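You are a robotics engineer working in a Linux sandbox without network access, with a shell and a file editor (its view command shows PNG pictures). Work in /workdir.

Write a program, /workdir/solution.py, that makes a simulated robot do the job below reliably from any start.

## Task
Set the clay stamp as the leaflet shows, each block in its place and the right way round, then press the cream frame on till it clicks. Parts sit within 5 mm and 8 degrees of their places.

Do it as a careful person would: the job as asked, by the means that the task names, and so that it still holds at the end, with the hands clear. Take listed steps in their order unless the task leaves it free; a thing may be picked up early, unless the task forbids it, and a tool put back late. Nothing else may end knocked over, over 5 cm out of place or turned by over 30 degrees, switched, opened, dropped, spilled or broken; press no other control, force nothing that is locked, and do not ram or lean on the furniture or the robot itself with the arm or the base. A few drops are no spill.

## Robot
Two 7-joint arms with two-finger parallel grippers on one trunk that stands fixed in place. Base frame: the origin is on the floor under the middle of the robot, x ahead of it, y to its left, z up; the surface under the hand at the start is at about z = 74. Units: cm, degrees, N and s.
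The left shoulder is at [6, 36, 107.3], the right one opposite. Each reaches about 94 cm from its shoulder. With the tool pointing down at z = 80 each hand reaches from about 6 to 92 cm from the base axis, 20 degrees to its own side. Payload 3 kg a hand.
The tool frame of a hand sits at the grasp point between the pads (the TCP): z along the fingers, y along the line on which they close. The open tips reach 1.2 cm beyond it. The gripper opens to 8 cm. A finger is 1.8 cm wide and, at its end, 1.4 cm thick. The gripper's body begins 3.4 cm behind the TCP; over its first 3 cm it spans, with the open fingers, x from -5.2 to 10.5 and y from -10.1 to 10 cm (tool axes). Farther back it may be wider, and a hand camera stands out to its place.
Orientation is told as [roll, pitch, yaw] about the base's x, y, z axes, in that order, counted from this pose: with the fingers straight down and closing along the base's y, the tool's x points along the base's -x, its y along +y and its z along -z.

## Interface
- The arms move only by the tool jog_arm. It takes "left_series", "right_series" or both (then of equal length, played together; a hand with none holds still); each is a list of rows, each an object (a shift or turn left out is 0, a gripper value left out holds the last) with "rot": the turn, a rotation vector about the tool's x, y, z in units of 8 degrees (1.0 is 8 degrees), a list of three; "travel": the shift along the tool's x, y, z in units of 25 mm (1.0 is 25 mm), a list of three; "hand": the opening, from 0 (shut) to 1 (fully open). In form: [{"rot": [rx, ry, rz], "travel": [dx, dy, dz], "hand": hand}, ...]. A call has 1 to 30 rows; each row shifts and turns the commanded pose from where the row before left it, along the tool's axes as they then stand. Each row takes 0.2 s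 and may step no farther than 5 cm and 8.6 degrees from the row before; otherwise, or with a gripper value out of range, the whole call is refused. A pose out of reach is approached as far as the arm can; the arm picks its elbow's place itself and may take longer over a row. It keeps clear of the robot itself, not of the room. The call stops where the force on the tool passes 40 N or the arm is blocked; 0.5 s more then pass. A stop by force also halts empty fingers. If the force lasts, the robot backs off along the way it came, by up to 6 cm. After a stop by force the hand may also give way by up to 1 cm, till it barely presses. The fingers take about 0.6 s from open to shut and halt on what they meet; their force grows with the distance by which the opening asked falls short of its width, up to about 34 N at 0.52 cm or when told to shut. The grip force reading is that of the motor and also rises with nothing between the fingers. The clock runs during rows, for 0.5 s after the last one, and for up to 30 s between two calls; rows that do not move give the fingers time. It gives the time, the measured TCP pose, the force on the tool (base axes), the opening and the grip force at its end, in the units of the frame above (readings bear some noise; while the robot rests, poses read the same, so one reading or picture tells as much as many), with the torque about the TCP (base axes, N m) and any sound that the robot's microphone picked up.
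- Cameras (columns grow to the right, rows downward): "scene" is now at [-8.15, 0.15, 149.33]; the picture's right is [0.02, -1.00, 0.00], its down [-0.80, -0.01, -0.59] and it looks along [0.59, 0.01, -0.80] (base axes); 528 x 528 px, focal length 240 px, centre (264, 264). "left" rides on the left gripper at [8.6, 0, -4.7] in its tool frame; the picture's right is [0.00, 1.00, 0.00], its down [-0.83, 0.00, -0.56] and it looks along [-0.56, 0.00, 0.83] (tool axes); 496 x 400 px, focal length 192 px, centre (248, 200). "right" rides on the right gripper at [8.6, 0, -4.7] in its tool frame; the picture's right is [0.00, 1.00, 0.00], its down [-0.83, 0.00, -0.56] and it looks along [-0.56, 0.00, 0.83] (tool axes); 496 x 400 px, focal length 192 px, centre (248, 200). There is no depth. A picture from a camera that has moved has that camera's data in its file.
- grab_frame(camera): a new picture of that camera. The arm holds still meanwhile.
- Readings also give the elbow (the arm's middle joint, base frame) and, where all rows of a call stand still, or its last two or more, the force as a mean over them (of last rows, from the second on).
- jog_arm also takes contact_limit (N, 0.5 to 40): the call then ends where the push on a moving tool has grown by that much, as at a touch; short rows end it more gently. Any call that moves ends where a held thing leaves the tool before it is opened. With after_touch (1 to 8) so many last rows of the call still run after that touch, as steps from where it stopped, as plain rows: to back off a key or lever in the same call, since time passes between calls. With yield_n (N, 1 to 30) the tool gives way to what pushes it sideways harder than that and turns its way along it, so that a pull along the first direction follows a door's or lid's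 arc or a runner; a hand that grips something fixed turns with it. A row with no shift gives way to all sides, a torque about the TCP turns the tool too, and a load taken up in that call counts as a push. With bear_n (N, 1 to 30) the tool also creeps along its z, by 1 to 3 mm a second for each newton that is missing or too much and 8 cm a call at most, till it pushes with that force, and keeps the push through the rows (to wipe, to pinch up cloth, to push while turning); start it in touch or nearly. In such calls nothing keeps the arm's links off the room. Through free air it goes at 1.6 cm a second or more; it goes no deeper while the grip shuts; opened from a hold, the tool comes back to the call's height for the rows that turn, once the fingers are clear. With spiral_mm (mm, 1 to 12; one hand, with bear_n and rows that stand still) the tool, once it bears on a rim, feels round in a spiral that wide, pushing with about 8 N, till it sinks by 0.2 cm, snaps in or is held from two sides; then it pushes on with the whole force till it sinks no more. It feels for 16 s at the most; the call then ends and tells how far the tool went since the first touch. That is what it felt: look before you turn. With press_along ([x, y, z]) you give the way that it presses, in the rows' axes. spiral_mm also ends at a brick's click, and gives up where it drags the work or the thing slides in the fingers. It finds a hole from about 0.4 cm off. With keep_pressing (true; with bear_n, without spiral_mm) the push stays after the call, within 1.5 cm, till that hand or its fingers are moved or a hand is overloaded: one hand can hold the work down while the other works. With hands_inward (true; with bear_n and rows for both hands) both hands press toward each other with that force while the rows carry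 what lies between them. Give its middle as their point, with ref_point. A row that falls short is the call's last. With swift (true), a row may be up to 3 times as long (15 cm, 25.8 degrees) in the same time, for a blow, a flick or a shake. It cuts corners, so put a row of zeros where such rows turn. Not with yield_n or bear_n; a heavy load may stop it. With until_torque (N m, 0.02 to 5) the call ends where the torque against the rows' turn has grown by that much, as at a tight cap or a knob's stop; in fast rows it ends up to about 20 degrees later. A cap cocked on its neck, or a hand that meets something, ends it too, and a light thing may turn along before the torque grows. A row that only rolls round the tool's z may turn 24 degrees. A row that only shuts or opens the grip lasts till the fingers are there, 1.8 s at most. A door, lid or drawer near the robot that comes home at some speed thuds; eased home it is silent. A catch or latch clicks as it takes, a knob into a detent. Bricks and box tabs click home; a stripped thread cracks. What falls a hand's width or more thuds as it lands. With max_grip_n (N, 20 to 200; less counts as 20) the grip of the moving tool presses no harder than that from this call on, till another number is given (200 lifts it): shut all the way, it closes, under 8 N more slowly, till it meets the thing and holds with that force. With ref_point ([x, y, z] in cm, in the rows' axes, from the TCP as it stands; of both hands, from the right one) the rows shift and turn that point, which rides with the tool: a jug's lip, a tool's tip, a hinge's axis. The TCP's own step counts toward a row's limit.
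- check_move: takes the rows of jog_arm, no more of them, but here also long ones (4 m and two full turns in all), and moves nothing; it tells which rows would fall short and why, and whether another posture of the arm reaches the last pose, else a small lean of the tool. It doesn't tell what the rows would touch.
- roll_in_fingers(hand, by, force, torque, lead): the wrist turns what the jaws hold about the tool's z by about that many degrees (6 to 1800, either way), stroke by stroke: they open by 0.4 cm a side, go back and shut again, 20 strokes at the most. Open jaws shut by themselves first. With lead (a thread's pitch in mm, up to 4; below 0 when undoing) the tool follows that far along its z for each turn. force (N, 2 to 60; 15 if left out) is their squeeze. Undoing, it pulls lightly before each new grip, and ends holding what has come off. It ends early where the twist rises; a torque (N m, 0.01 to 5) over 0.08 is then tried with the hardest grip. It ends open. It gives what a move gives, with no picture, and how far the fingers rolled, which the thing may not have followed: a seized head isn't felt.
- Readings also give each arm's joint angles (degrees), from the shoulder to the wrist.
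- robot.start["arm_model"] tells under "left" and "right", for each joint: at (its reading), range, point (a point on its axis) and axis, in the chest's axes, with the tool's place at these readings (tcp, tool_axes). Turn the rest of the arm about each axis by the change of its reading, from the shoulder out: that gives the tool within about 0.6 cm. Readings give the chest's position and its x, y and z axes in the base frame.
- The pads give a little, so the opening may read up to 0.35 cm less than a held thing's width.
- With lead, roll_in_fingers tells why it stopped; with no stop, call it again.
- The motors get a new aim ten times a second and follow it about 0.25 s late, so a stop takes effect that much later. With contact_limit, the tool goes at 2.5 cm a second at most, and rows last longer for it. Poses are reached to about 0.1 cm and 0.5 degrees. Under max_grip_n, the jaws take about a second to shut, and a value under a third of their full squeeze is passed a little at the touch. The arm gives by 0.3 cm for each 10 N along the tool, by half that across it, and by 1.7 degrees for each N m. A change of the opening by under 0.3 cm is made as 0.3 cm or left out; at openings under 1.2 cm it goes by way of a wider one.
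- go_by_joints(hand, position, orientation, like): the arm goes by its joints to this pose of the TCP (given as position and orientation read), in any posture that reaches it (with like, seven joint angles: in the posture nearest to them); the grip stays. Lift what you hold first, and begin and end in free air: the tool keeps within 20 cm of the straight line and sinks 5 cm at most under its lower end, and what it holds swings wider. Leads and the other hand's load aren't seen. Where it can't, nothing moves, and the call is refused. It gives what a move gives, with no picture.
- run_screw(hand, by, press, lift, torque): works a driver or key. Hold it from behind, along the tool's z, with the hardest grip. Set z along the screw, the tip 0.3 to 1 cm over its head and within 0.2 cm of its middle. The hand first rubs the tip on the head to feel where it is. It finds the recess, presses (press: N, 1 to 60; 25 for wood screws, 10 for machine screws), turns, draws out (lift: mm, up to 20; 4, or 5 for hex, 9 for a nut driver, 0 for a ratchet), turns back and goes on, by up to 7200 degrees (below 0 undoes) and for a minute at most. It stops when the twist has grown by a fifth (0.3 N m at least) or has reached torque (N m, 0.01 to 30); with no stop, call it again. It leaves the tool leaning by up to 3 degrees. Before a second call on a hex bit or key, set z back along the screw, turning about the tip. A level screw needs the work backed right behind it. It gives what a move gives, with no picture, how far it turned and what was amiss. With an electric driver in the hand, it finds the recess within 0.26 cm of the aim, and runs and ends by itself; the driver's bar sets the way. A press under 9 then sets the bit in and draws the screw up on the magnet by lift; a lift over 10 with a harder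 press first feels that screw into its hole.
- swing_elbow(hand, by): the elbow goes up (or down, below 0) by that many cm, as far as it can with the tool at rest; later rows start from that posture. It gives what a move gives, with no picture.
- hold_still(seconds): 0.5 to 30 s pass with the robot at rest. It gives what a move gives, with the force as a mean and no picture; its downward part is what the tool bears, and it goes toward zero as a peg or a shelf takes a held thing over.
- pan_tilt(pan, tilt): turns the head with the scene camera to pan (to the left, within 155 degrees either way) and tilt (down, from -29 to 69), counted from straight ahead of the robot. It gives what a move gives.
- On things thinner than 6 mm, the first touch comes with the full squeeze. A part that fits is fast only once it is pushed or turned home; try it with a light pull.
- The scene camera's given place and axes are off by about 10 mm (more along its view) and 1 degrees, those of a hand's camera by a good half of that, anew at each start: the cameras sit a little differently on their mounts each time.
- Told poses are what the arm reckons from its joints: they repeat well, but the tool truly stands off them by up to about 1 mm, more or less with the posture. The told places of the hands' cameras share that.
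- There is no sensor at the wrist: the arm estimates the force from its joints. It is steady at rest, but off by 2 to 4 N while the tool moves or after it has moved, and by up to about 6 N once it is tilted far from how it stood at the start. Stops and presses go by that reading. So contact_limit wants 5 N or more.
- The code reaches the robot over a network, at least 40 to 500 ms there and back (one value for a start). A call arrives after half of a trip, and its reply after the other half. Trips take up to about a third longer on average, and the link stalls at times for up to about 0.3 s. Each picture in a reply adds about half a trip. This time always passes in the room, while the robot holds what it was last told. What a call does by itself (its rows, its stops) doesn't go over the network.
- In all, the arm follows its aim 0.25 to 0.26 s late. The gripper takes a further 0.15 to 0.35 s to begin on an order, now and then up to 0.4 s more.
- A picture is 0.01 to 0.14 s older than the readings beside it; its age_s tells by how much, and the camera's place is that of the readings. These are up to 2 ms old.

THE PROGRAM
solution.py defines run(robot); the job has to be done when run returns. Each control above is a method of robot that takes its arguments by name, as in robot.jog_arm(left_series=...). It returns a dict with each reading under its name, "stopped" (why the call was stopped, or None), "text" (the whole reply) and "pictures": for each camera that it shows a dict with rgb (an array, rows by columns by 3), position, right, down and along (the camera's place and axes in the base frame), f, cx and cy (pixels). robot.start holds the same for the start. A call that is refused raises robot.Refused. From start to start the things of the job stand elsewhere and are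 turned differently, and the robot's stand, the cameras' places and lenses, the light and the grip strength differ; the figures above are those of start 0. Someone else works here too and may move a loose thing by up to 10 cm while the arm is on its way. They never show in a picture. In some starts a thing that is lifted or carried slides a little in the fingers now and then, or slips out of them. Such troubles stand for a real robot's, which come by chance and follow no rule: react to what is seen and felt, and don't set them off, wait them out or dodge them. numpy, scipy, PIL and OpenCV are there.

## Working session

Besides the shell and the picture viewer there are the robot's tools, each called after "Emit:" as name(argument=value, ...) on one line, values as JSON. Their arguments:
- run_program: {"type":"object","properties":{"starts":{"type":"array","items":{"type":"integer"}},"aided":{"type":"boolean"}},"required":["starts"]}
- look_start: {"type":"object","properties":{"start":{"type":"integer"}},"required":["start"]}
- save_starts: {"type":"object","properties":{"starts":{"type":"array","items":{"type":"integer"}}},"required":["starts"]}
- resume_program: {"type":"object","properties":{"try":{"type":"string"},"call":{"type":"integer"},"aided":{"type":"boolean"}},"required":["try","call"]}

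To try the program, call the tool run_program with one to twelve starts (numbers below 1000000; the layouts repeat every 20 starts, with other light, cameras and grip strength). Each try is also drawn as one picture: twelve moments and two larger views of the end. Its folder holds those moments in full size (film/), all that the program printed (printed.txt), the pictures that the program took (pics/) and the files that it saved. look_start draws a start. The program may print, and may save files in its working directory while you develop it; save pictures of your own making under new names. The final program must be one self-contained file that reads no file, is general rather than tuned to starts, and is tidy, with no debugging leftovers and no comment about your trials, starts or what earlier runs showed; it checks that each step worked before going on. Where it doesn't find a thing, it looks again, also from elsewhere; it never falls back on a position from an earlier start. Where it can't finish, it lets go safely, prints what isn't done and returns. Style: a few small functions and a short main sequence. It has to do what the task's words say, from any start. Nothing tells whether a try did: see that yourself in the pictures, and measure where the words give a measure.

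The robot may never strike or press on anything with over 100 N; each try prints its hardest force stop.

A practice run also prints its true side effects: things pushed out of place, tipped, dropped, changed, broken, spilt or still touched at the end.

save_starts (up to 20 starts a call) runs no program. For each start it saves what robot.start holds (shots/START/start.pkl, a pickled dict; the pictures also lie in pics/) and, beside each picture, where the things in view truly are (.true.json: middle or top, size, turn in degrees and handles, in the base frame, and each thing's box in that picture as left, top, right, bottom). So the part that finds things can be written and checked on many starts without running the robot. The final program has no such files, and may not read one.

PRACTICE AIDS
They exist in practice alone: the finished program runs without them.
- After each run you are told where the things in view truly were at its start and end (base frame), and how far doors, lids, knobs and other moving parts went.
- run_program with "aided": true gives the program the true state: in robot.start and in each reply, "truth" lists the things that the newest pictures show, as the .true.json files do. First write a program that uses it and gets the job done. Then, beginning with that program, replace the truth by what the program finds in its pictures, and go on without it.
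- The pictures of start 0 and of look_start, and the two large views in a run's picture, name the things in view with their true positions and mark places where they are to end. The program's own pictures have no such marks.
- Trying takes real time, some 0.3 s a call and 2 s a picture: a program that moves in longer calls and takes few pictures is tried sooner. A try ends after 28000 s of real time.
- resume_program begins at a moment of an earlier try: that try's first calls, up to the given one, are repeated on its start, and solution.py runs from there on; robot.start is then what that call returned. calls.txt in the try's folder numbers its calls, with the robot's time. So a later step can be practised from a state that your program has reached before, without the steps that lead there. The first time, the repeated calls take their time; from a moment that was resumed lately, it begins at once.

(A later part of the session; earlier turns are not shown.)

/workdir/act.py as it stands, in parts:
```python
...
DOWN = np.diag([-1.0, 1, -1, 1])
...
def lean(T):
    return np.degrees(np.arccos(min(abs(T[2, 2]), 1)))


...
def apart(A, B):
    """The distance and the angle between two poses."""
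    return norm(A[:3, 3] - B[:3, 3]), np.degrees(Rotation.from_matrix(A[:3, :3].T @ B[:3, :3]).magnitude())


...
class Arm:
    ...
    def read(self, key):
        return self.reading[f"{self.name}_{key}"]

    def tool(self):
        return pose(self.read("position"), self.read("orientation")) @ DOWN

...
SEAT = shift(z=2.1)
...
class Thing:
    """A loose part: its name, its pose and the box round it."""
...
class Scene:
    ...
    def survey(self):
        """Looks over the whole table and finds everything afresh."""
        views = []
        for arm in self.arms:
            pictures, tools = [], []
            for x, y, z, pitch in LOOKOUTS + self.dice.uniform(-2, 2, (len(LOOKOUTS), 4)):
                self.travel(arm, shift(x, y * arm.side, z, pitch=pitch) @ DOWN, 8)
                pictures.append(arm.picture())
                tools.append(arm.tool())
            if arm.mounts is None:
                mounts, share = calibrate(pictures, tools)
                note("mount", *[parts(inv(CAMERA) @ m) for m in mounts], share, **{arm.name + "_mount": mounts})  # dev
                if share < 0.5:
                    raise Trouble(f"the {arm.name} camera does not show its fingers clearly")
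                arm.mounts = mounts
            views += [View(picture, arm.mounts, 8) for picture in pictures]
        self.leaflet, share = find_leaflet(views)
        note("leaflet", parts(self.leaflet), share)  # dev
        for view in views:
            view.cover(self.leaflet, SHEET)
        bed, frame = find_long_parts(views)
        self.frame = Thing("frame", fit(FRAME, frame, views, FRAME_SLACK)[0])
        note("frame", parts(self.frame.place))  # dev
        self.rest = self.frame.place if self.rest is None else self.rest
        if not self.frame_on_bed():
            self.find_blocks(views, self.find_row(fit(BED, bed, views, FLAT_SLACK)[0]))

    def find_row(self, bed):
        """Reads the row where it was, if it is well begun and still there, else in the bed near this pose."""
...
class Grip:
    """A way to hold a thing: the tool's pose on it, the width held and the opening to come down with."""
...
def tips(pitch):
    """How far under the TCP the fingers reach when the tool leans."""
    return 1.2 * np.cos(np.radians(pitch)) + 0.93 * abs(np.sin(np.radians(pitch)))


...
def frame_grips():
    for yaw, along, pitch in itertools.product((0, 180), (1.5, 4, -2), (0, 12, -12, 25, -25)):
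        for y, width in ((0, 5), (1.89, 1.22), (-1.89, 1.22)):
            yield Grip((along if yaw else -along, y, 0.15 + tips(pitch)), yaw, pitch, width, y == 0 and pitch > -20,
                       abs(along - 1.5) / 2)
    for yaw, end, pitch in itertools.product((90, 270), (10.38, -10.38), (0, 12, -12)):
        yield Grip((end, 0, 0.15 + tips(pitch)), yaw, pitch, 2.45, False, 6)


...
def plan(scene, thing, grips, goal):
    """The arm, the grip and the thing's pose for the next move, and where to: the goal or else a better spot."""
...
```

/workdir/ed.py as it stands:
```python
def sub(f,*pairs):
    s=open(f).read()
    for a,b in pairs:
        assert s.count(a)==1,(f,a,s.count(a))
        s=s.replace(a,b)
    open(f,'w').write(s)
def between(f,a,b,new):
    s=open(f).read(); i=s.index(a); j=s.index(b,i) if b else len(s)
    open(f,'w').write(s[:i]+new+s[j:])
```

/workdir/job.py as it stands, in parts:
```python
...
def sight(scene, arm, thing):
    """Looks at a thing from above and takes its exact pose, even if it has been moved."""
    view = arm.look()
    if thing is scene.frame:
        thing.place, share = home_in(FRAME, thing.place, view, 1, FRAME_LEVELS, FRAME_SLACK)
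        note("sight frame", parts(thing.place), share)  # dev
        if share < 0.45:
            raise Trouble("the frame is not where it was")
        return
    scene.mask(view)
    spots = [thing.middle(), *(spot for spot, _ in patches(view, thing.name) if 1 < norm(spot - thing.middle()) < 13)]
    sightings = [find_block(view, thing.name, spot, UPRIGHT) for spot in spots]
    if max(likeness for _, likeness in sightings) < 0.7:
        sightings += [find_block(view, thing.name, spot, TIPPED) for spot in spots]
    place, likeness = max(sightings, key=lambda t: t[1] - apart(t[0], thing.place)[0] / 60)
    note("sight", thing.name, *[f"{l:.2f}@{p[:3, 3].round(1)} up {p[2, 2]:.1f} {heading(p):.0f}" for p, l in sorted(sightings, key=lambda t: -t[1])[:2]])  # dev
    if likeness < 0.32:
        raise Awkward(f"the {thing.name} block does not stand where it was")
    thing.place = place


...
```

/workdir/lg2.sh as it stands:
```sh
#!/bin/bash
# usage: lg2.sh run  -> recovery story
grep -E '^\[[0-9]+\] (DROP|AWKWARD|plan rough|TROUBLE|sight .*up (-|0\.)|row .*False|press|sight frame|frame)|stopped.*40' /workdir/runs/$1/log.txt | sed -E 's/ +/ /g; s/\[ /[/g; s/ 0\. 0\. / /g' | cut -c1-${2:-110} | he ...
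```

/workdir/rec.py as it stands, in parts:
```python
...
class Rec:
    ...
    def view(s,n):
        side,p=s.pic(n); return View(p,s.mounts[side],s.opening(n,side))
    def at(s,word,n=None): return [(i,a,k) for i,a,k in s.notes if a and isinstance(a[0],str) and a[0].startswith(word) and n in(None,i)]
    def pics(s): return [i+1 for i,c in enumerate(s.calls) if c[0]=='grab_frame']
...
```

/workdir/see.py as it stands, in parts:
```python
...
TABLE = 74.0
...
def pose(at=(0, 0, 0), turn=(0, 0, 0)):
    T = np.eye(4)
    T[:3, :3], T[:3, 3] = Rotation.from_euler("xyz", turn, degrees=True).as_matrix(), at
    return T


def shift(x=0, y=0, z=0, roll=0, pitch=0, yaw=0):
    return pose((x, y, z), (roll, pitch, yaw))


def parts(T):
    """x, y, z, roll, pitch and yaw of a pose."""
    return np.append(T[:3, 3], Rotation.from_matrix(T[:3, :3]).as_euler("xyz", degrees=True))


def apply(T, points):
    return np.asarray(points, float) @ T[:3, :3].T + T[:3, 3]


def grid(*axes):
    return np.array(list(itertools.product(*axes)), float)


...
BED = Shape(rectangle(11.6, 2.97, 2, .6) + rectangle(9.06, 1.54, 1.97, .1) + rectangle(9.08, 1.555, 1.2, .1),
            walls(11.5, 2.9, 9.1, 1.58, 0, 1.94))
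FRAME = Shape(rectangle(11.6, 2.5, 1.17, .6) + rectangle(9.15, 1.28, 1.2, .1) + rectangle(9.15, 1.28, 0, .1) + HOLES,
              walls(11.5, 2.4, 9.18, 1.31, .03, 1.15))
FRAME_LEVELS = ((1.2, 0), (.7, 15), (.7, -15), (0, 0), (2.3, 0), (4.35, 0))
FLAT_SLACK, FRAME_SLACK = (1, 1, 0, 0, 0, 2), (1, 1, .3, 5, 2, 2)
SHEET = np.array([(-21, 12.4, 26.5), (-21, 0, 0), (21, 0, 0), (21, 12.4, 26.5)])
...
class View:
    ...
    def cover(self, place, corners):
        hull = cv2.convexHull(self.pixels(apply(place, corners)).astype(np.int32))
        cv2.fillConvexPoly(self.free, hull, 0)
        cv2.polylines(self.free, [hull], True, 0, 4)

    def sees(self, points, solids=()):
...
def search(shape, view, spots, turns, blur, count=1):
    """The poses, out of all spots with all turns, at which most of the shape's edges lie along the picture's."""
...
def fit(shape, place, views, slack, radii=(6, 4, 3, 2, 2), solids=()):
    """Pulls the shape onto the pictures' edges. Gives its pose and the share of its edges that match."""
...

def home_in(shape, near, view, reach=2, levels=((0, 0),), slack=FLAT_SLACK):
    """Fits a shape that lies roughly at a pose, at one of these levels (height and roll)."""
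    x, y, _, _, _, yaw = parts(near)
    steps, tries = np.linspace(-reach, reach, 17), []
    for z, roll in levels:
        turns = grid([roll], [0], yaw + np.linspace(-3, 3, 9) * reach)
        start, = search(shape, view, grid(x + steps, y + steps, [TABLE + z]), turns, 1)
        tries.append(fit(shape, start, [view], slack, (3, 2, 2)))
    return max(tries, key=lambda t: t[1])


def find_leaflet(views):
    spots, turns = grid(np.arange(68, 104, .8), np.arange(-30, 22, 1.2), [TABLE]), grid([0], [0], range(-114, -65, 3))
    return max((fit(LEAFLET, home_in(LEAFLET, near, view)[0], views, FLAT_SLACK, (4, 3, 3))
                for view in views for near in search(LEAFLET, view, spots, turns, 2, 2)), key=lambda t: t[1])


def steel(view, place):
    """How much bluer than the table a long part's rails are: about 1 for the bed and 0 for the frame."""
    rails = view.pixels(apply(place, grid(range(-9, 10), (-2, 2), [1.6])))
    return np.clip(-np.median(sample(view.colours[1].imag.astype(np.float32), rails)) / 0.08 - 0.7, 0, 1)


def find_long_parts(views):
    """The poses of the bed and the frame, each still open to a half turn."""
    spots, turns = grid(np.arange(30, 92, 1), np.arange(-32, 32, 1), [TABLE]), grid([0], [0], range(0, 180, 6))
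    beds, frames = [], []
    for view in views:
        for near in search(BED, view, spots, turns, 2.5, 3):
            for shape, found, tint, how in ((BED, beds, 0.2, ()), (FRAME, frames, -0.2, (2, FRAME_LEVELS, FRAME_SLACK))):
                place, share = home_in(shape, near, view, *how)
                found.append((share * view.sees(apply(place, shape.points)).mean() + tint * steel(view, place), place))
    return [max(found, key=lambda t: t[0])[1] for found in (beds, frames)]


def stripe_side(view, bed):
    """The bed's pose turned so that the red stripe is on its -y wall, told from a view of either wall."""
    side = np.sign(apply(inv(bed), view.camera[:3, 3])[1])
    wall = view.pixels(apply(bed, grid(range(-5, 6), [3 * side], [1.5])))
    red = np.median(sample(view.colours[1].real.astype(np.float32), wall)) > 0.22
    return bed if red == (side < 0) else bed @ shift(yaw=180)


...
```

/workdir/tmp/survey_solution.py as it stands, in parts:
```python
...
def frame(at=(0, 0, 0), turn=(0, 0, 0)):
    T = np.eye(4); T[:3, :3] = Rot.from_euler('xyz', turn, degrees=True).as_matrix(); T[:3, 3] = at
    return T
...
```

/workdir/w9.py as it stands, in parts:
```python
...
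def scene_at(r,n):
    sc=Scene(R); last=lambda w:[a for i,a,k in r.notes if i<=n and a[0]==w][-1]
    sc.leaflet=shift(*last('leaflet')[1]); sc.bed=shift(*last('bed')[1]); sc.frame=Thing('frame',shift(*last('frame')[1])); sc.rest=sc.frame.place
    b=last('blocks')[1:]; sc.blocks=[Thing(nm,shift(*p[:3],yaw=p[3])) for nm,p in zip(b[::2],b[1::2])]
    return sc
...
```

```bash
cd /workdir && python - <<'E'
from rec import *
R=Rec('023_start61')
last=None
for i,c in enumerate(R.calls,1):
    if isinstance(c[2],dict) and c[2].get('truth'):
        f=[x for x in c[2]['truth'] if x['name']=='keeper frame']
        if f:
            s=(np.round(f[0]['centre']).tolist(),round(f[0]['tilt']/5)*5)
            if s!=last and i<452: print(i,f[0]['centre'],f[0]['yaw'],f[0]['tilt'])
            last=s
E
./lg2.sh 023_start61 150 300 | head -34
```

```text
1 [77.5, -8.8, 75.8] -95.0 0
195 [77.6, -8.8, 81.9] -95.0 0
196 [61.9, -5.0, 81.3] -125.0 2
198 [61.8, -4.9, 81.5] -126.0 1
199 [61.8, -4.8, 78.7] -126.0 1
200 [61.7, -4.9, 76.9] -126.0 0
203 [62.0, -4.6, 79.6] -125.0 14
204 [68.6, -8.5, 75.3] -127.0 177
263 [66.2, -10.4, 74.6] -126.0 180
[18] frame [77.76 -9.25 75.21 -1.26 -0.65 85.83]
[22] row star 0.46 0.46 0.20 -0.20 False
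[22] row star 0.48 0.48 -0.15 -0.20 False
[81] sight A 0.50@[87.3 11.8 74. ] up 1.0 21 0.34@[88.7 11.8 74.9] up 0.0 -176
[191] sight frame [77.61 -8.9 75.26 -1.56 -0.25 84.88] 0.59
[201] DROP ('frame', 10) lower_in [61.83 -4.97 78.02 -126.22]
[201] TROUBLE test drop
[204] TROUBLE stopped in row 4 (right hand): the held thing left the tool; the commanded pose is now the measured one
[223] frame [68.88 -8.83 74.69 -3.32 -3.09 52.6 ]
[225] row star 0.08 0.08 -0.55 0.20 False
[225] row O 0.32 0.32 0.40 -0.25 False
[225] row A 0.26 0.23 -0.05 -0.35 False
[232] plan rough A left [0. 0. 3.6 0. ] [0.77 7.34] [46. 36. 74. 53.93]
[246] plan rough star right [0. 0. 3.6 180. ] [-3. 0.] [46. -36. 74. -126.07]
[260] plan rough O left [0.4 -0. 3.6 180. ] [-6.38 0.77] [70. 32. 74. 143.93]
[272] sight A 0.81@[43.9 33. 74.9] up 0.0 55 0.76@[43.9 33.1 74.9] up 0.0 55
[274] sight A 0.89@[43.8 33. 74.9] up 0.0 55 0.17@[44.4 34.3 74. ] up 1.0 -38
[300] sight star 0.15@[47. -37.2 75.6] up -0.1 49 0.14@[46. -36.2 74. ] up 1.0 53
[300] AWKWARD the star block does not stand where it was
[302] TROUBLE the star block is not where it was
[323] frame [66.4 -10.64 74.04 -1.31 0.16 53.38]
[325] row star 0.46 0.46 0.25 -0.30 False
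[325] row V -0.02 -0.07 0.70 -0.35 False
[325] row I -0.04 -0.02 0.55 -0.35 False
[328] sight star 0.77@[68.7 33.2 75.6] up -0.1 -34 0.40@[69.5 34.4 74. ] up 1.0 146
[328] AWKWARD no hand can take the star
[332] plan rough star left [0. 0. 1.55 0. ] [-36.27 -17.15] [46. 36. 74. 10.54]
[343] sight star 0.74@[46.3 34.9 75.6] up -0.1 11 0.25@[46. 36.3 74. ] up 1.0 14
[345] sight star 0.84@[46.3 34.7 75.6] up -0.1 11 0.45@[46. 36.3 74. ] up 1.0 11
[371] sight O 0.93@[70.2 32.2 75.6] up -0.1 -35 0.26@[70.9 33.3 74. ] up 1.0 149
[373] sight O 0.89@[70. 32. 75.6] up -0.1 -36 0.30@[71. 33.4 74. ] up 1.0 145
[402] sight V 0.32@[47. -34.5 74. ] up 1.0 -125 0.04@[45.5 -34. 74.9] up 0.0 -44
[402] AWKWARD the V block does not stand where it was
[406] plan rough V right [-0.4 0. 1.55 180. ] [32.99 4.85] [46. -20. 74. -126.25]
```

```bash
cd /workdir
for d in runs/01[235]_start*; do echo -n "$d: "; grep -E 'TROUBLE|AWKWARD' $d/log.txt | sed -E 's/ +/ /g' | cut -c1-75 | tr '\n' ';' | cut -c1-260; echo; done; python - <<'E'
from rec import *
for pat in ('023_start69','023_start72','023_start76'):
  R=Rec(pat)
  last=None; print(pat, parts(R.at('bed')[0][1][1]) if 0 else R.at('bed')[0][1][1])
  for i,c in enumerate(R.calls,1):
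    if isinstance(c[2],dict) and c[2].get('truth'):
        f=[x for x in c[2]['truth'] if x['name']=='keeper frame']
        if f:
            s=(np.round(f[0]['centre']).tolist(),round(f[0]['tilt']/5)*5)
            if s!=last: print(i,f[0]['centre'],f[0]['yaw'],f[0]['tilt'])
            last=s
E
```

```text
runs/012_start23: [33] TROUBLE the star has shifted in the fingers;[58] TROUBLE the star block is not where it was;[77] TROUBLE the star block is not where it was;[97] TROUBLE the star block is not where it was;[118] TROUBLE the star block is not where it was;[138] TROUBLE the 

runs/012_start26: [99] TROUBLE found no grip to place the E with;[157] TROUBLE found no grip to place the E with;[218] TROUBLE found no grip to place the E with;[275] TROUBLE found no grip to place the E with;[335] TROUBLE found no grip to place the E with;[393] TROUBLE found n

runs/012_start29: [20] TROUBLE the star block is not where it was;[40] TROUBLE the star block is not where it was;[61] TROUBLE the star block is not where it was;[81] TROUBLE the star block is not where it was;[101] TROUBLE the star block is not where it was;[120] TROUBLE the s

runs/012_start34: [41] TROUBLE the star did not go in;[69] TROUBLE the star block is not where it was;[88] TROUBLE the star block is not where it was;[110] TROUBLE no hand can take the star;[130] TROUBLE no hand can take the star;[151] TROUBLE the star block is not where it was

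runs/013_start40: [72] TROUBLE the A block is not where it was;

runs/013_start41: [75] TROUBLE the A block is not where it was;[94] TROUBLE the A block is not where it was;[113] TROUBLE the A block is not where it was;[130] TROUBLE no hand can take the A;[151] TROUBLE the A block is not where it was;[167] TROUBLE no hand can take the A;[189

runs/013_start42: [180] TROUBLE stopped in row 5 (right hand): the held thing left the tool; ;

runs/013_start44: [68] TROUBLE the E block is not where it was;

runs/013_start45: 
runs/013_start47: 
runs/013_start48: [25] TROUBLE the bed is not where it was;[173] TROUBLE stopped in row 4 (right hand): the held thing left the tool; ;

runs/013_start50: [142] TROUBLE the O did not go in;[187] TROUBLE the O did not go in;[277] TROUBLE the I did not go in;

runs/013_start51: [80] TROUBLE stopped in row 11 (left hand): the held thing left the tool; t;

runs/013_start54: [96] TROUBLE stopped in row 4 (left hand): the held thing left the tool; th;[214] TROUBLE the T did not go in;

runs/015_start81: [16] TROUBLE the bed is not where it was;

runs/015_start82: 
runs/015_start84: 
runs/015_start87: [158] TROUBLE stopped in row 4 (right hand): the held thing left the tool; ;

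runs/015_start90: 
runs/015_start92: [175] TROUBLE the row is not where it was;[200] TROUBLE the T block is not where it was;

runs/015_start95: 
runs/015_start96: 
runs/015_start97: 
runs/015_start99: [84] TROUBLE stopped in row 13 (left hand): the held thing left the tool; t;

023_start69 [ 59.17   0.77  74.     0.     0.   104.38]
1 [71.9, 0.0, 75.8] -92.0 0
200 [71.9, 0.0, 82.0] -92.0 0
201 [59.9, 0.8, 81.4] -77.0 1
202 [63.6, 2.0, 75.8] -75.0 31
309 [64.4, 2.1, 74.6] -75.0 0
023_start72 [ 61.49 -10.28  74.     0.     0.    11.56]
1 [82.6, -6.7, 75.8] -91.0 0
183 [82.6, -6.7, 82.0] -91.0 0
184 [70.1, 12.0, 80.8] -91.0 1
185 [70.1, 12.1, 74.7] -91.0 1
194 [70.1, 12.2, 80.8] -91.0 0
195 [62.2, -9.6, 81.2] 7.0 1
196 [61.5, -6.8, 76.8] 10.0 48
197 [61.5, -6.2, 76.1] 12.0 42
023_start76 [ 55.87  -4.69  74.     0.     0.   161.63]
1 [73.0, -6.0, 75.8] -90.0 0
173 [73.0, -6.0, 82.0] -90.0 0
174 [66.0, 11.9, 80.7] -135.0 0
175 [66.0, 11.9, 74.6] -135.0 0
184 [65.9, 12.0, 80.7] -135.0 0
185 [56.5, -2.6, 77.8] 163.0 47
186 [56.7, -1.2, 76.2] 161.0 47
```

```bash
cd /workdir && ./lg2.sh 023_start76 150 300 | tail -22;  cat w9.py y1.py; cat data2.py | head -60
```

```text
[18] frame [73.07 -6.04 75.35 -0.82 0.17 90.03]
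[22] row star 0.46 0.46 0.45 0.00 False
[169] sight frame [73. -5.94 75.29 0.1 0.25 89.97] 0.78
[180] sight frame [66.13 11.97 74.01 0.26 -0.13 44.55] 0.65
[185] TROUBLE stopped in row 8 (left hand): the held thing left the tool; the commanded pose is now the measured one
[210] frame [56.47 -3.35 74.79 -14.85 0.58 161.46]
[210] AWKWARD no hand can take the frame
[210] TROUBLE no hand can take the frame
[229] frame [56.48 -3.54 74.87 -13.28 -0.25 161.68]
[229] AWKWARD no hand can take the frame
[229] TROUBLE no hand can take the frame
[248] frame [56.39 -3.68 74.74 -6.46 0.48 161.42]
[248] AWKWARD no hand can take the frame
[248] TROUBLE no hand can take the frame
[269] frame [56.87 -1.1 75.12 1.19 0.18 161.29]
[271] sight frame [57.06 -0.35 76.46 0.84 -0.49 161.63] 0.46
[276] AWKWARD the fingers missed the frame
[276] TROUBLE the fingers missed the frame
from rec import *
class R: start=pickle.load(open('shots/0/start.pkl','rb'))
def scene_at(r,n):
    sc=Scene(R); last=lambda w:[a for i,a,k in r.notes if i<=n and a[0]==w][-1]
    sc.leaflet=shift(*last('leaflet')[1]); sc.bed=shift(*last('bed')[1]); sc.frame=Thing('frame',shift(*last('frame')[1])); sc.rest=sc.frame.place
    b=last('blocks')[1:]; sc.blocks=[Thing(nm,shift(*p[:3],yaw=p[3])) for nm,p in zip(b[::2],b[1::2])]
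    return sc
if __name__=='__main__':
    r=Rec('014_start78'); sc=scene_at(r,121); t=sc.blocks[0]; t.place=shift(50.6,-27.4,75.6,98.5,0,154.9); sol=sc.solids(t)
    for g in list(block_grips(1))[-8:]:
        T=t.place@g.tool
        if lean(T)<60 and T[2,2]<0: print(parts(g.tool@DOWN).round(),'lean',lean(T).round(),[(round(a.strain(T),1),round(a.twist(T))) for a in sc.arms],apply(T,HAND)[:,2].min()-74,apply(T,g.fingers)[:,2].min()-74,clearance(apply(T,HAND),sol),clearance(apply(T,g.fingers),sol))
    ims=[]
    for s in (63,73,65,78):
        r=Rec(f'014_start{s}'); n=r.at('blocks')[-1][0]; v=r.view(n); im,val=ink(v,'star')
        width = 2 * round(2.5 * v.focal / (v.camera[2, 3] - TABLE)) + 1
        th=cv2.morphologyEx(im, cv2.MORPH_TOPHAT, np.ones((width, width)))
        ims.append(np.hstack([np.clip(x*val/2,0,1)[::-1,::-1][170:300]*255 for x in (im,th)]).astype(np.uint8))
    sheet(ims,1)
from rec import *
import sys
r=Rec(sys.argv[1]); ims=[]
for n in map(int,sys.argv[2:]):
    ims.append(label(draw(r.view(n),[],k=1),n))
sheet(ims,3)
import pickle,glob,sys,time
from act import *
np.set_printoptions(suppress=True,linewidth=200,precision=2)
def survey(s): return pickle.load(open(glob.glob(f'/workdir/runs/00[56]_start{s}/explore.pkl')[0],'rb'))
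def truth(d):
    th={}
    for r in d.values():
        for t in r['truth']: th[(t['name'],tuple(t['centre']))]=t
    return list(th.values())
def wrapto(a,m): return (a+m/2)%m-m/2
def sviews(d):
    vs=[];ms={}
    for side in('left','right'):
        pics=[d[f'{side}_s{k}']['pictures'][side] for k in 'BCA']
        ms[side]=calibrate(pics,[pose(d[f'{side}_s{k}'][side+'_position'],d[f'{side}_s{k}'][side+'_orientation'])@DOWN if side+'_position' in d[f'{side}_s{k}'] else View(d[f'{side}_s{k}']['pictures'][side],(CAMERA,CAMERA),None).tool for k in 'BCA']); vs+=[View(p,ms[side][0],8) for p in pics]
    return vs,ms
def draw(v,items=(),k=2,crop=None,solids=(),mask=False):
    im=(255*(np.clip(v.rgb[...,::-1],0,255)/255)**.8)
    if mask: im[v.free==0]=im[v.free==0]*(1,.6,1)
    im=cv2.resize(im.astype(np.uint8),None,fx=k,fy=k,interpolation=cv2.INTER_CUBIC)
    for shape,place in items:
        if isinstance(shape,Shape): P=apply(place,shape.points); P=P[v.sees(P,[(place,shape.boxes),*solids])]
        else: P=apply(place,shape)
        for u,w in (v.pixels(P)+.5)*k-.5: cv2.circle(im,(int(round(u*8)),int(round(w*8))),6,(0,255,0),-1,cv2.LINE_AA,3)
    if crop is not None:
        c,(w,h)=crop; u,t=((v.pixels(np.array(c,float))+.5)*k); im=cv2.getRectSubPix(im,(w,h),(float(u),float(t)))
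    return np.ascontiguousarray(im[::-1,::-1])
def sheet(ims,n,f='tmp/a.png'):
    ims=list(ims); ims+=[ims[0]*0]*(-len(ims)%n)
    cv2.imwrite('/workdir/'+f,np.vstack([np.hstack(ims[i:i+n]) for i in range(0,len(ims),n)]))

def overlay(v,name,P,w=240):
    p=Patch(v,name,apply(P,(0,0,1.5))); k=w/p.size.max(); big=lambda a:cv2.resize(a,None,fx=k,fy=k,interpolation=cv2.INTER_CUBIC)
    (x,y),(a,b)=p.corner,p.size
    im=big((255*(np.clip(v.rgb[y:y+b,x:x+a,::-1],0,255)/255)**.7*(1-(1-p.valid[...,None])*(0,.25,0))).astype(np.uint8))
    e=(big(p.draw(P)[0])>.5).astype(np.uint8); im[(e-cv2.erode(e,np.ones((3,3))))>0]=(0,255,0)
    out=np.zeros((w,w,3),np.uint8); out[:im.shape[0],:im.shape[1]]=im[:w,:w]
    return np.ascontiguousarray(out[::-1,::-1])
```

```bash
cd /workdir && cat > f1.py <<'E'
from rec import *
from multiprocessing import Pool
def cases():
    out=[]
    for d in sorted(glob.glob('runs/02[23]_start*')):
        R=Rec(d[5:])
        seen=set()
        for n,a,k in R.at('frame'):
            if a[0]!='frame': continue
            t=[x for c in R.calls[:n] if isinstance(c[2],dict) for x in c[2].get('truth') or [] if x['name']=='keeper frame'][-1]
            if t['centre'][2]==75.8 and t['tilt']==0 and n>30: continue
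            key=tuple(np.round(t['centre']))
            if sum(1 for s in seen if s[0]==key)>=3: continue
            seen.add((key,n))
            ps=[p for p in R.pics() if p<=n][-8:]
            vs=[R.view(p) for p in ps]
            leaf=shift(*[a for i,a,k in R.notes if i<=n and a[0]=='leaflet'][-1][1])
            for v in vs: v.cover(leaf,SHEET)
            bed=shift(*[a for i,a,k in R.notes if a[0]=='bed'][0][1])
            out.append((d[5:],n,t,vs,bed,a[1]))
    return out
if __name__=='__main__':
    C=cases(); pickle.dump(C,open('tmp/fcases.pkl','wb'))
    for d,n,t,vs,bed,old in C: print(d,n,t['centre'],t['yaw'],t['tilt'],'rel',apply(inv(bed),t['centre']).round(1),'old',old.round(1))
E
python f1.py; nproc
```

```text
022_start61 18 [77.5, -8.8, 75.8] -95.0 0 rel [-6.1 15.1  1.8] old [77.7 -9.3 75.2 -1.  -0.6 85.8]
022_start62 18 [71.3, -3.8, 75.7] 98.0 13 rel [  7.2 -30.9   1.7] old [71.  -3.7 74.9 12.8 -3.1 98.1]
022_start62 206 [63.4, -4.2, 75.3] 98.0 18 rel [  3.  -24.2   1.3] old [ 63.5  -4.1  74.7 -20.1  -0.2  97.8]
022_start62 285 [63.4, -4.2, 75.3] 98.0 18 rel [  3.  -24.2   1.3] old [ 63.5  -4.   74.7 -20.9  -0.6  97.9]
022_start62 367 [63.4, -4.2, 75.3] 98.0 18 rel [  3.  -24.2   1.3] old [ 63.5  -4.1  74.7 -19.3  -0.3  97.9]
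022_start67 18 [79.8, 4.6, 75.8] -97.0 0 rel [-20.9  -3.8   1.8] old [79.7  4.5 75.3 -0.6  0.6 82. ]
022_start67 392 [60.5, 0.9, 76.0] -168.0 37 rel [-1.2 -4.3  2. ] old [ 60.7   0.2  75.1 -24.8  -1.1  13.1]
022_start67 411 [60.5, 0.9, 76.0] -168.0 37 rel [-1.2 -4.3  2. ] old [ 60.6   0.3  75.2 -24.8  -0.3  12.5]
022_start67 430 [60.5, 0.9, 76.0] -168.0 37 rel [-1.2 -4.3  2. ] old [ 60.6   0.4  75.2 -21.6   0.1  12.6]
022_start68 18 [81.3, -2.6, 75.8] -94.0 0 rel [24.8  1.6  1.8] old [81.2 -2.6 75.   0.7  0.4 85.1]
022_start68 243 [58.2, -1.0, 75.6] -158.0 26 rel [2.4 7.5 1.6] old [ 58.1  -1.3  75.1 -26.5   0.4  22.3]
022_start72 18 [82.6, -6.7, 75.8] -91.0 0 rel [21.4 -0.7  1.8] old [82.5 -6.5 75.1  2.2  0.2 88.2]
022_start76 18 [73.0, -6.0, 75.8] -90.0 0 rel [-16.6  -4.2   1.8] old [73.1 -6.  75.3 -0.6  0.2 89.8]
022_start76 258 [67.3, 8.6, 74.6] -127.0 0 rel [ -6.6 -16.2   0.6] old [67.4  8.5 74.  -0.9 -0.2 52.8]
022_start76 339 [67.3, 8.6, 74.6] -127.0 0 rel [ -6.6 -16.2   0.6] old [67.4  8.5 74.1 -0.4 -0.2 52.8]
022_start76 373 [67.3, 8.6, 74.6] -127.0 0 rel [ -6.6 -16.2   0.6] old [67.4  8.5 74.  -0.8 -0.2 52.8]
023_start61 18 [77.5, -8.8, 75.8] -95.0 0 rel [-6.2 15.2  1.8] old [77.8 -9.2 75.2 -1.3 -0.7 85.8]
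023_start61 223 [68.6, -8.5, 75.3] -127.0 177 rel [-1.2  7.8  1.3] old [68.9 -8.8 74.7 -3.3 -3.1 52.6]
023_start61 323 [66.2, -10.4, 74.6] -126.0 180 rel [1.7 7.  0.6] old [ 66.4 -10.6  74.   -1.3   0.2  53.4]
023_start61 552 [61.8, -4.9, 76.7] -126.0 180 rel [-0.1  0.2  2.7] old [62.  -5.1 76.1  2.6  0.1 53.9]
023_start61 591 [61.8, -4.9, 76.7] -126.0 180 rel [-0.1  0.2  2.7] old [62.  -5.1 76.1  2.7  0.6 53.7]
023_start61 630 [61.8, -4.9, 76.7] -126.0 180 rel [-0.1  0.2  2.7] old [62.  -5.1 76.1  1.3  0.3 53.8]
023_start64 18 [67.0, 15.8, 75.8] -92.0 0 rel [-25.7   8.6   1.8] old [67.1 15.6 75.  -0.1 -1.7 88.8]
023_start64 257 [55.2, 14.2, 74.6] -119.0 0 rel [-14.4   4.9   0.6] old [55.2 14.2 73.9  0.7  0.2 60.9]
023_start67 18 [79.8, 4.6, 75.8] -97.0 0 rel [-20.8  -3.8   1.8] old [79.7  4.5 75.4 -0.6  0.6 82.1]
023_start67 236 [70.1, 20.2, 74.6] -97.0 0 rel [-14.7 -21.1   0.6] old [70.1 20.  74.  -0.5  0.4 82.4]
023_start67 274 [60.3, -3.5, 76.9] -168.0 0 rel [-0.1  0.   2.9] old [60.3 -3.5 76.4  0.5  0.2 12.3]
023_start69 20 [71.9, 0.0, 75.8] -92.0 0 rel [ -3.9 -12.1   1.8] old [72.  -0.1 75.2 -0.7 -0.2 88.8]
023_start69 228 [63.6, 2.0, 75.8] -75.0 31 rel [ 0.1 -4.6  1.8] old [ 59.9   1.   75.    1.4  -1.  105. ]
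023_start69 247 [63.6, 2.0, 75.8] -75.0 31 rel [ 0.1 -4.6  1.8] old [ 63.3   1.9  75.3  30.3  -0.2 104.6]
023_start69 268 [63.6, 2.0, 75.8] -75.0 31 rel [ 0.1 -4.6  1.8] old [ 63.3   1.9  75.3  30.6  -0.1 104.6]
023_start72 18 [82.6, -6.7, 75.8] -91.0 0 rel [21.4 -0.7  1.8] old [82.5 -6.6 75.   2.2  0.1 88.5]
023_start72 218 [61.5, -6.2, 76.1] 12.0 42 rel [0.8 4.  2.1] old [ 62.   -6.4  75.  -24.3  -0.1  11.9]
023_start72 239 [61.5, -6.2, 76.1] 12.0 42 rel [0.8 4.  2.1] old [ 60.5 -10.3  76.6   7.9   0.8  12.1]
023_start72 260 [61.5, -6.2, 76.1] 12.0 42 rel [0.8 4.  2.1] old [ 61.7  -6.6  75.  -27.3   0.3  11.9]
023_start76 18 [73.0, -6.0, 75.8] -90.0 0 rel [-16.7  -4.2   1.8] old [73.1 -6.  75.4 -0.8  0.2 90. ]
023_start76 210 [56.7, -1.1, 76.2] 161.0 47 rel [ 0.3 -3.7  2.2] old [ 56.5  -3.4  74.8 -14.8   0.6 161.5]
023_start76 229 [56.7, -1.1, 76.2] 161.0 47 rel [ 0.3 -3.7  2.2] old [ 56.5  -3.5  74.9 -13.3  -0.3 161.7]
023_start76 248 [56.7, -1.1, 76.2] 161.0 47 rel [ 0.3 -3.7  2.2] old [ 56.4  -3.7  74.7  -6.5   0.5 161.4]
2
```

```bash
cd /workdir && cat > f2.py <<'E'
from rec import *
from multiprocessing import Pool
LV=[(z,0) for z in (0,1.2,2.3,4.35)]+[(2.5*np.sin(np.radians(abs(r))),r) for r in (15,-15,30,-30,45,-45)]
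def allfits(shape, near, view, reach, levels, slack):
    x, y, _, _, _, yaw = parts(near)
    steps, tries = np.linspace(-reach, reach, 17), []
    for z, roll in levels:
        turns = grid([roll], [0], yaw + np.linspace(-3, 3, 9) * reach)
        start, = search(shape, view, grid(x + steps, y + steps, [TABLE + z]), turns, 1)
        tries.append(fit(shape, start, [view], slack, (3, 2, 2)))
    return tries
def one(c):
    d,n,t,views,bed,old=c; t0=time.time()
    spots, turns = grid(np.arange(30, 92, 1), np.arange(-32, 32, 1), [TABLE]), grid([0], [0], range(0, 180, 6))
    fr=[]
    for iv,view in enumerate(views):
        for near in search(BED, view, spots, turns, 2.5, 3):
            for il,(place,share) in enumerate(allfits(FRAME,near,view,2,LV,FRAME_SLACK)):
                fr.append((share,view.sees(apply(place, FRAME.points)).mean(),steel(view,place),place,iv,il))
    fr.sort(key=lambda f:-(f[0]*f[1]-.2*f[2]))
    out=[(f,fit(FRAME,f[3],views,FRAME_SLACK)) for f in fr[:24]]
    return out,time.time()-t0
def err(P,t):
    return norm(apply(P,(0,0,.6))-t['centre']), abs(lean(P)-min(t['tilt'],180-t['tilt']))
if __name__=='__main__':
    C=[c for c in pickle.load(open('tmp/fcases.pkl','rb'))]
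    with Pool(2) as p: O=p.map(one,C)
    pickle.dump(O,open('tmp/f2.pkl','wb'))
    for c,(o,tm) in zip(C,O):
        t=c[2]; b=max(range(len(o)),key=lambda i:o[i][1][1])
        print(c[0],c[1],t['tilt'],'first %.2f %.0f sh %.2f'%(*err(o[0][1][0],t),o[0][1][1]),'| best#%d %.2f %.0f sh %.2f steel %.1f'%(b,*err(o[b][1][0],t),o[b][1][1],o[b][0][2]),'t %.0f'%tm)
E
time python f2.py
```

```text
022_start61 18 0 first 3.38 42 sh 0.39 | best#21 2.70 54 sh 0.53 steel 0.0 t 10
022_start62 18 13 first 0.26 0 sh 0.72 | best#17 0.26 0 sh 0.72 steel 0.0 t 10
022_start62 206 18 first 1.86 40 sh 0.49 | best#4 0.17 4 sh 0.64 steel 0.1 t 9
022_start62 285 18 first 0.17 3 sh 0.67 | best#17 0.17 3 sh 0.67 steel 0.3 t 9
022_start62 367 18 first 0.17 1 sh 0.66 | best#5 0.17 2 sh 0.67 steel 0.2 t 10
022_start67 18 0 first 1.99 60 sh 0.64 | best#7 0.24 1 sh 0.80 steel 0.0 t 10
022_start67 392 37 first 2.80 20 sh 0.53 | best#7 0.20 0 sh 0.72 steel 0.0 t 10
022_start67 411 37 first 2.67 21 sh 0.55 | best#2 0.22 0 sh 0.72 steel 0.0 t 9
022_start67 430 37 first 0.20 0 sh 0.71 | best#0 0.20 0 sh 0.71 steel 0.0 t 9
022_start68 18 0 first 1.35 40 sh 0.43 | best#4 0.25 1 sh 0.68 steel 0.0 t 9
022_start68 243 26 first 2.41 26 sh 0.53 | best#7 0.16 1 sh 0.71 steel 0.1 t 11
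022_start72 18 0 first 2.69 40 sh 0.44 | best#16 0.22 2 sh 0.62 steel 0.0 t 10
022_start76 18 0 first 1.80 46 sh 0.45 | best#21 0.14 1 sh 0.77 steel 0.3 t 10
022_start76 258 0 first 0.16 1 sh 0.80 | best#5 0.16 1 sh 0.80 steel 0.3 t 11
022_start76 339 0 first 2.13 55 sh 0.36 | best#21 0.14 0 sh 0.80 steel 0.0 t 10
022_start76 373 0 first 2.41 57 sh 0.37 | best#16 0.14 1 sh 0.78 steel 0.0 t 11
023_start61 18 0 first 3.29 41 sh 0.38 | best#19 2.71 54 sh 0.53 steel 0.0 t 10
023_start61 223 177 first 3.46 59 sh 0.43 | best#12 0.86 1 sh 0.54 steel 0.0 t 11
023_start61 323 180 first 0.30 1 sh 0.53 | best#19 0.64 2 sh 0.56 steel 0.0 t 10
023_start61 552 180 first 2.60 52 sh 0.39 | best#4 0.72 3 sh 0.56 steel 0.0 t 11
023_start61 591 180 first 2.68 49 sh 0.39 | best#9 0.72 2 sh 0.55 steel 0.0 t 10
023_start61 630 180 first 2.82 60 sh 0.41 | best#10 0.71 2 sh 0.55 steel 0.0 t 10
023_start64 18 0 first 0.09 1 sh 0.63 | best#12 0.09 1 sh 0.63 steel 0.0 t 11
023_start64 257 0 first 0.07 1 sh 0.64 | best#13 0.07 1 sh 0.64 steel 0.1 t 10
023_start67 18 0 first 1.96 60 sh 0.66 | best#6 0.23 1 sh 0.82 steel 0.0 t 10
023_start67 236 0 first 0.22 1 sh 0.82 | best#18 0.22 1 sh 0.82 steel 0.0 t 10
023_start67 274 0 first 2.96 50 sh 0.50 | best#1 0.12 1 sh 0.72 steel 0.0 t 10
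023_start69 20 0 first 1.69 48 sh 0.44 | best#22 0.10 1 sh 0.73 steel 0.0 t 10
023_start69 228 31 first 0.05 0 sh 0.72 | best#1 0.05 0 sh 0.72 steel 0.0 t 10
023_start69 247 31 first 0.04 1 sh 0.76 | best#11 0.04 1 sh 0.76 steel 0.0 t 10
023_start69 268 31 first 0.05 0 sh 0.77 | best#2 0.05 0 sh 0.77 steel 0.0 t 10
023_start72 18 0 first 2.43 40 sh 0.46 | best#4 0.23 2 sh 0.61 steel 0.0 t 10
023_start72 218 42 first 0.13 1 sh 0.63 | best#0 0.13 1 sh 0.63 steel 0.0 t 10
023_start72 239 42 first 0.14 1 sh 0.63 | best#0 0.14 1 sh 0.63 steel 0.0 t 10
023_start72 260 42 first 0.13 1 sh 0.62 | best#1 0.13 1 sh 0.63 steel 0.0 t 10
023_start76 18 0 first 1.73 48 sh 0.36 | best#17 0.18 1 sh 0.75 steel 0.0 t 10
023_start76 210 47 first 0.15 1 sh 0.67 | best#9 0.17 0 sh 0.67 steel 0.0 t 10
023_start76 229 47 first 0.15 2 sh 0.64 | best#3 0.16 1 sh 0.64 steel 0.0 t 10
023_start76 248 47 first 0.17 0 sh 0.71 | best#1 0.17 0 sh 0.71 steel 0.0 t 10
real	3m27.358s
user	6m24.449s
sys	0m11.814s
```

```bash
cd /workdir && cp see.py tmp/see_023.py && cp act.py tmp/act_023.py && cp job.py tmp/job_023.py && python - <<'E'
from ed import *
sub('see.py',('''FRAME_LEVELS = ((1.2, 0), (.7, 15), (.7, -15), (0, 0), (2.3, 0), (4.35, 0))
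''','''FRAME_RESTS = ([shift(z=z) for z in (0, 1.2, 2.3, 4.35)]
               + [shift(z=2.5 * abs(np.sin(np.radians(roll))), roll=roll) for roll in (15, -15, 30, -30, 45, -45)])
'''))
between('see.py','def home_in(','def find_leaflet','''def home_in(shape, near, view, slack=FLAT_SLACK, reach=2):
    """Fits a shape that lies roughly at a pose. Gives its pose and the share of its edges that match."""
    x, y, z, roll, pitch, yaw = parts(near)
    steps = np.linspace(-reach, reach, 17)
    start, = search(shape, view, grid(x + steps, y + steps, [z]), grid([roll], [pitch], yaw + np.linspace(-3, 3, 9) * reach), 1)
    return fit(shape, start, [view], slack, (3, 2, 2))


''')
between('see.py','def find_long_parts(','def stripe_side','''def find_long_parts(views):
    """The poses of the bed and the frame, each still open to a half turn."""
    spots, turns = grid(np.arange(30, 92, 1), np.arange(-32, 32, 1), [TABLE]), grid([0], [0], range(0, 180, 6))
    hints = [(view, near) for view in views for near in search(BED, view, spots, turns, 2.5, 3)]

    def best(shape, rest, slack, tint):
        tries = [(*home_in(shape, near @ rest, view, slack), view) for view, near in hints]
        place, _, view = max(tries, key=lambda t: t[1] * t[2].sees(apply(t[0], shape.points)).mean() + tint * steel(t[2], t[0]))
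        place, share = fit(shape, place, views, slack)
        return share + tint * steel(view, place), place
    frames = [best(FRAME, rest, FRAME_SLACK, -0.2) for rest in FRAME_RESTS]
    return best(BED, np.eye(4), FLAT_SLACK, 0.2)[1], max(frames, key=lambda t: t[0])[1]


''')
sub('act.py',('''        self.frame = Thing("frame", fit(FRAME, frame, views, FRAME_SLACK)[0])
''','''        self.frame = Thing("frame", frame)
'''),('self.find_row(fit(BED, bed, views, FLAT_SLACK)[0])','self.find_row(bed)'),
('''    for yaw, along, pitch in itertools.product((0, 180), (1.5, 4, -2), (0, 12, -12, 25, -25)):
        for y, width in ((0, 5), (1.89, 1.22), (-1.89, 1.22)):
            yield Grip((along if yaw else -along, y, 0.15 + tips(pitch)), yaw, pitch, width, y == 0 and pitch > -20,
                       abs(along - 1.5) / 2)
''','''    for yaw, along, pitch, height in itertools.product((0, 180), (1.5, 4, -2), (0, 12, -12, 25, -25), (0.15, 0.45)):
        for y, width in ((0, 5), (1.89, 1.22), (-1.89, 1.22)):
            yield Grip((along if yaw else -along, y, height + tips(pitch)), yaw, pitch, width, y == 0 and pitch > -20,
                       abs(along - 1.5) / 2 + 8 * height)
'''))
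sub('job.py',('home_in(FRAME, thing.place, view, 1, FRAME_LEVELS, FRAME_SLACK)','home_in(FRAME, thing.place, view, (1, 1, .3, 0, 2, 2), 1)'))
E
cat > f3.py <<'E'
from rec import *
from multiprocessing import Pool
from f2 import err
def one(c):
    t0=time.time(); return find_long_parts(c[3]),time.time()-t0
if __name__=='__main__':
    C=[c for c in pickle.load(open('tmp/fcases.pkl','rb'))]
    with Pool(2) as p: O=p.map(one,C)
    pickle.dump(O,open('tmp/f3.pkl','wb'))
    for c,((b,f),tm) in zip(C,O):
        t=c[2]
        print(c[0],c[1],t['tilt'],'frame %.2f %.0f'%err(f,t),'bed %.1f'%apart(b,c[4])[0],'t %.0f'%tm, end=' | ')
E
time python f3.py; cat z14.py
```

```text
022_start61 18 0 frame 0.52 1 bed 0.1 t 11 | 022_start62 18 13 frame 0.26 0 bed 0.2 t 10 | 022_start62 206 18 frame 0.16 5 bed 0.3 t 10 | 022_start62 285 18 frame 0.17 3 bed 0.3 t 11 | 022_start62 367 18 frame 0.19 3 bed 0.2 t 10 | 022_start67 18 0 frame 0.24 1 bed 0.1 t 10 | 022_start67 392 37 frame 0.20 0 bed 0.2 t 10 | 022_start67 411 37 frame 0.22 0 bed 0.2 t 10 | 022_start67 430 37 frame 0.20 0 bed 0.2 t 11 | 022_start68 18 0 frame 0.25 1 bed 0.1 t 10 | 022_start68 243 26 frame 0.16 1 bed 0.1 t 11 | 022_start72 18 0 frame 0.22 2 bed 0.2 t 10 | 022_start76 18 0 frame 0.13 1 bed 0.1 t 10 | 022_start76 258 0 frame 0.16 1 bed 1.3 t 9 | 022_start76 339 0 frame 0.14 0 bed 0.0 t 9 | 022_start76 373 0 frame 0.14 1 bed 0.0 t 11 | 023_start61 18 0 frame 0.52 1 bed 0.1 t 11 | 023_start61 223 177 frame 0.82 1 bed 0.4 t 10 | 023_start61 323 180 frame 0.30 1 bed 0.5 t 9 | 023_start61 552 180 frame 0.72 3 bed 0.5 t 9 | 023_start61 591 180 frame 0.72 2 bed 0.5 t 10 | 023_start61 630 180 frame 1.02 3 bed 0.3 t 9 | 023_start64 18 0 frame 0.09 1 bed 0.2 t 8 | 023_start64 257 0 frame 0.07 1 bed 0.1 t 9 | 023_start67 18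 0 frame 0.23 1 bed 0.1 t 9 | 023_start67 236 0 frame 0.22 1 bed 0.2 t 11 | 023_start67 274 0 frame 0.12 1 bed 0.7 t 9 | 023_start69 20 0 frame 0.10 1 bed 0.0 t 8 | 023_start69 228 31 frame 0.05 0 bed 0.0 t 9 | 023_start69 247 31 frame 0.04 1 bed 0.0 t 10 | 023_start69 268 31 frame 0.05 0 bed 0.0 t 11 | 023_start72 18 0 frame 0.23 2 bed 0.3 t 9 | 023_start72 218 42 frame 0.13 1 bed 0.3 t 9 | 023_start72 239 42 frame 0.14 1 bed 0.1 t 10 | 023_start72 260 42 frame 0.13 1 bed 0.3 t 9 | 023_start76 18 0 frame 0.16 1 bed 0.2 t 11 | 023_start76 210 47 frame 0.15 1 bed 3.0 t 9 | 023_start76 229 47 frame 0.15 2 bed 1.3 t 10 | 023_start76 248 47 frame 0.17 0 bed 1.1 t 10 | import warnings; warnings.simplefilter('ignore')
from w9 import *
r=Rec('022_start67'); sc=scene_at(r,392); sc.blocks=[]; sc.filled=set(range(10)); sc.rest=shift(79.8,4.6,75.2,yaw=83)
arm,g,place,to=plan(sc,sc.frame,list(frame_grips()),sc.bed@SEAT); print(arm.name,parts(g.tool@DOWN),parts(place),parts(to))
real	3m18.801s
user	6m6.767s
sys	0m15.394s
```

```bash
cd /workdir && cat > f4.py <<'E'
import warnings; warnings.simplefilter('ignore')
from w9 import *
C=pickle.load(open('tmp/fcases.pkl','rb')); O=pickle.load(open('tmp/f3.pkl','rb')); done=set()
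for c,((b,f),tm) in zip(C,O):
    if 20<c[2]['tilt']<170 or c[0]=='023_start69' and c[1]==20:
        r=Rec(c[0]); sc=scene_at(r,c[1]+10); sc.blocks=[]; sc.filled=set(range(10)); sc.rest=shift(*r.at('frame')[0][1][1]); sc.frame.place=f
        if c[1]==20: sc.frame.place=sc.bed@shift(y=-5.5)
        try:
            t0=time.time(); arm,g,place,to=plan(sc,sc.frame,list(frame_grips()),sc.bed@SEAT); print(c[0],c[1],arm.name,parts(g.tool@DOWN),parts(inv(sc.bed)@place),parts(to),'lean %.0f'%lean(place@g.tool),'%.1f'%(time.time()-t0))
        except Trouble as e: print(c[0],c[1],e,parts(inv(sc.bed)@f))
E
python f4.py
cat > f5.py <<'E'
from rec import *
from multiprocessing import Pool
def one(d):
    R=Rec(d[5:]); n,a,k=R.at('frame')[0]
    vs=[R.view(p) for p in [p for p in R.pics() if p<=n][-8:]]
    leaf=shift(*R.at('leaflet')[0][1][1])
    for v in vs: v.cover(leaf,SHEET)
    b,f=find_long_parts(vs); sf=[x[1][1] for x in R.at('sight frame')][0]
    return '%s f %.2f lean %.0f z %.1f bed %.2f'%(d[-2:],norm(f[:2,3]-sf[:2]),lean(f),f[2,3],norm(b[:2,3]-R.at('bed')[0][1][1][:2]))
if __name__=='__main__':
    ds=[d for d in sorted(glob.glob('runs/01[35]_start*')) if 'sight frame' in open(d+'/log.txt').read()]
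    with Pool(2) as p: print(' | '.join(p.map(one,ds)))
E
python f5.py
```

```text
022_start67 392 left [ 10.38   0.     1.52   0.    12.   -90.  ] [  -1.05   -3.69    1.61  -37.     -0.18 -179.52] [58.    8.   74.    0.    0.   12.21] lean 25 0.7
022_start67 411 left [ 10.38   0.     1.52   0.    12.   -90.  ] [  -1.04   -3.67    1.62  -37.13    0.02 -179.44] [58.    8.   74.    0.    0.   12.44] lean 25 0.7
022_start67 430 left [ 10.38   0.     1.52   0.    12.   -90.  ] [  -1.04   -3.7     1.61  -36.97    0.01 -179.48] [58.    8.   74.    0.    0.   12.39] lean 25 0.7
022_start68 243 right [-1.5  -1.89  1.35  0.    0.    0.  ] [  2.36   7.34   1.1  -26.55   0.4   10.83] [58.   8.  74.   0.   0.  22.5] lean 27 0.7
023_start69 20 left [-1.5   1.89  1.65  0.    0.    0.  ] [  0.   -5.5   0.    0.    0.  180. ] [ 50.     0.    74.     0.     0.   -75.62] lean 0 0.6
023_start69 228 left [-10.38   0.     1.52   0.   -12.    90.  ] [   0.11   -4.28    1.34  -30.88    0.26 -179.67] [ 50.    -4.    74.     0.     0.   -75.13] lean 19 0.5
023_start69 247 left [-10.38   0.     1.52   0.   -12.    90.  ] [   0.08   -4.32    1.31  -30.42    0.19 -179.75] [ 50.    -4.    74.     0.     0.   -75.27] lean 18 0.5
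023_start69 268 left [-10.38   0.     1.52   0.   -12.    90.  ] [   0.09   -4.29    1.33  -30.57    0.08 -179.8 ] [ 50.     0.    74.     0.     0.   -75.37] lean 19 0.5
023_start72 218 left [-10.38   0.     1.52   0.    12.    90.  ] [   0.75    3.68    1.58   40.89   -0.19 -179.62] [  62.     0.    74.     0.     0.  -167.9] lean 29 0.6
023_start72 239 left [-10.38   0.     1.52   0.    12.    90.  ] [   0.79    3.69    1.55   41.07   -0.41 -179.64] [  62.      0.     74.      0.      0.   -167.72] lean 29 0.6
023_start72 260 left [-10.38   0.     1.52   0.    12.    90.  ] [   0.77    3.68    1.56   40.98   -0.07 -179.7 ] [  62.      0.     74.      0.      0.   -168.08] lean 29 0.7
023_start76 210 right [-10.38   0.     1.52   0.   -12.    90.  ] [  0.28  -3.15   1.91 -47.73  -0.52 179.77] [ 50.     8.    74.     0.     0.   -19.17] lean 36 0.6
023_start76 229 right [-10.38   0.     1.52   0.   -12.    90.  ] [  0.24  -3.12   1.84 -49.49   0.31 179.62] [ 50.     8.    74.     0.     0.   -18.37] lean 37 0.6
023_start76 248 right [-10.38   0.     1.52   0.   -12.    90.  ] [  0.24  -3.17   1.92 -46.68  -0.53 179.79] [ 50.     8.    74.     0.     0.   -19.14] lean 35 0.6multiprocessing.pool.RemoteTraceback: 
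"""
Traceback (most recent call last):
  File "/workdir/f5.py", line 4, in one
    R=Rec(d[5:]); n,a,k=R.at('frame')[0]
                        ~~~~~~~~~~~~~^^^
IndexError: list index out of range
"""

The above exception was the direct cause of the following exception:

Traceback (most recent call last):
  File "/workdir/f5.py", line 12, in <module>
    with Pool(2) as p: print(' | '.join(p.map(one,ds)))
                                        ~~~~~^^^^^^^^
IndexError: list index out of range
```

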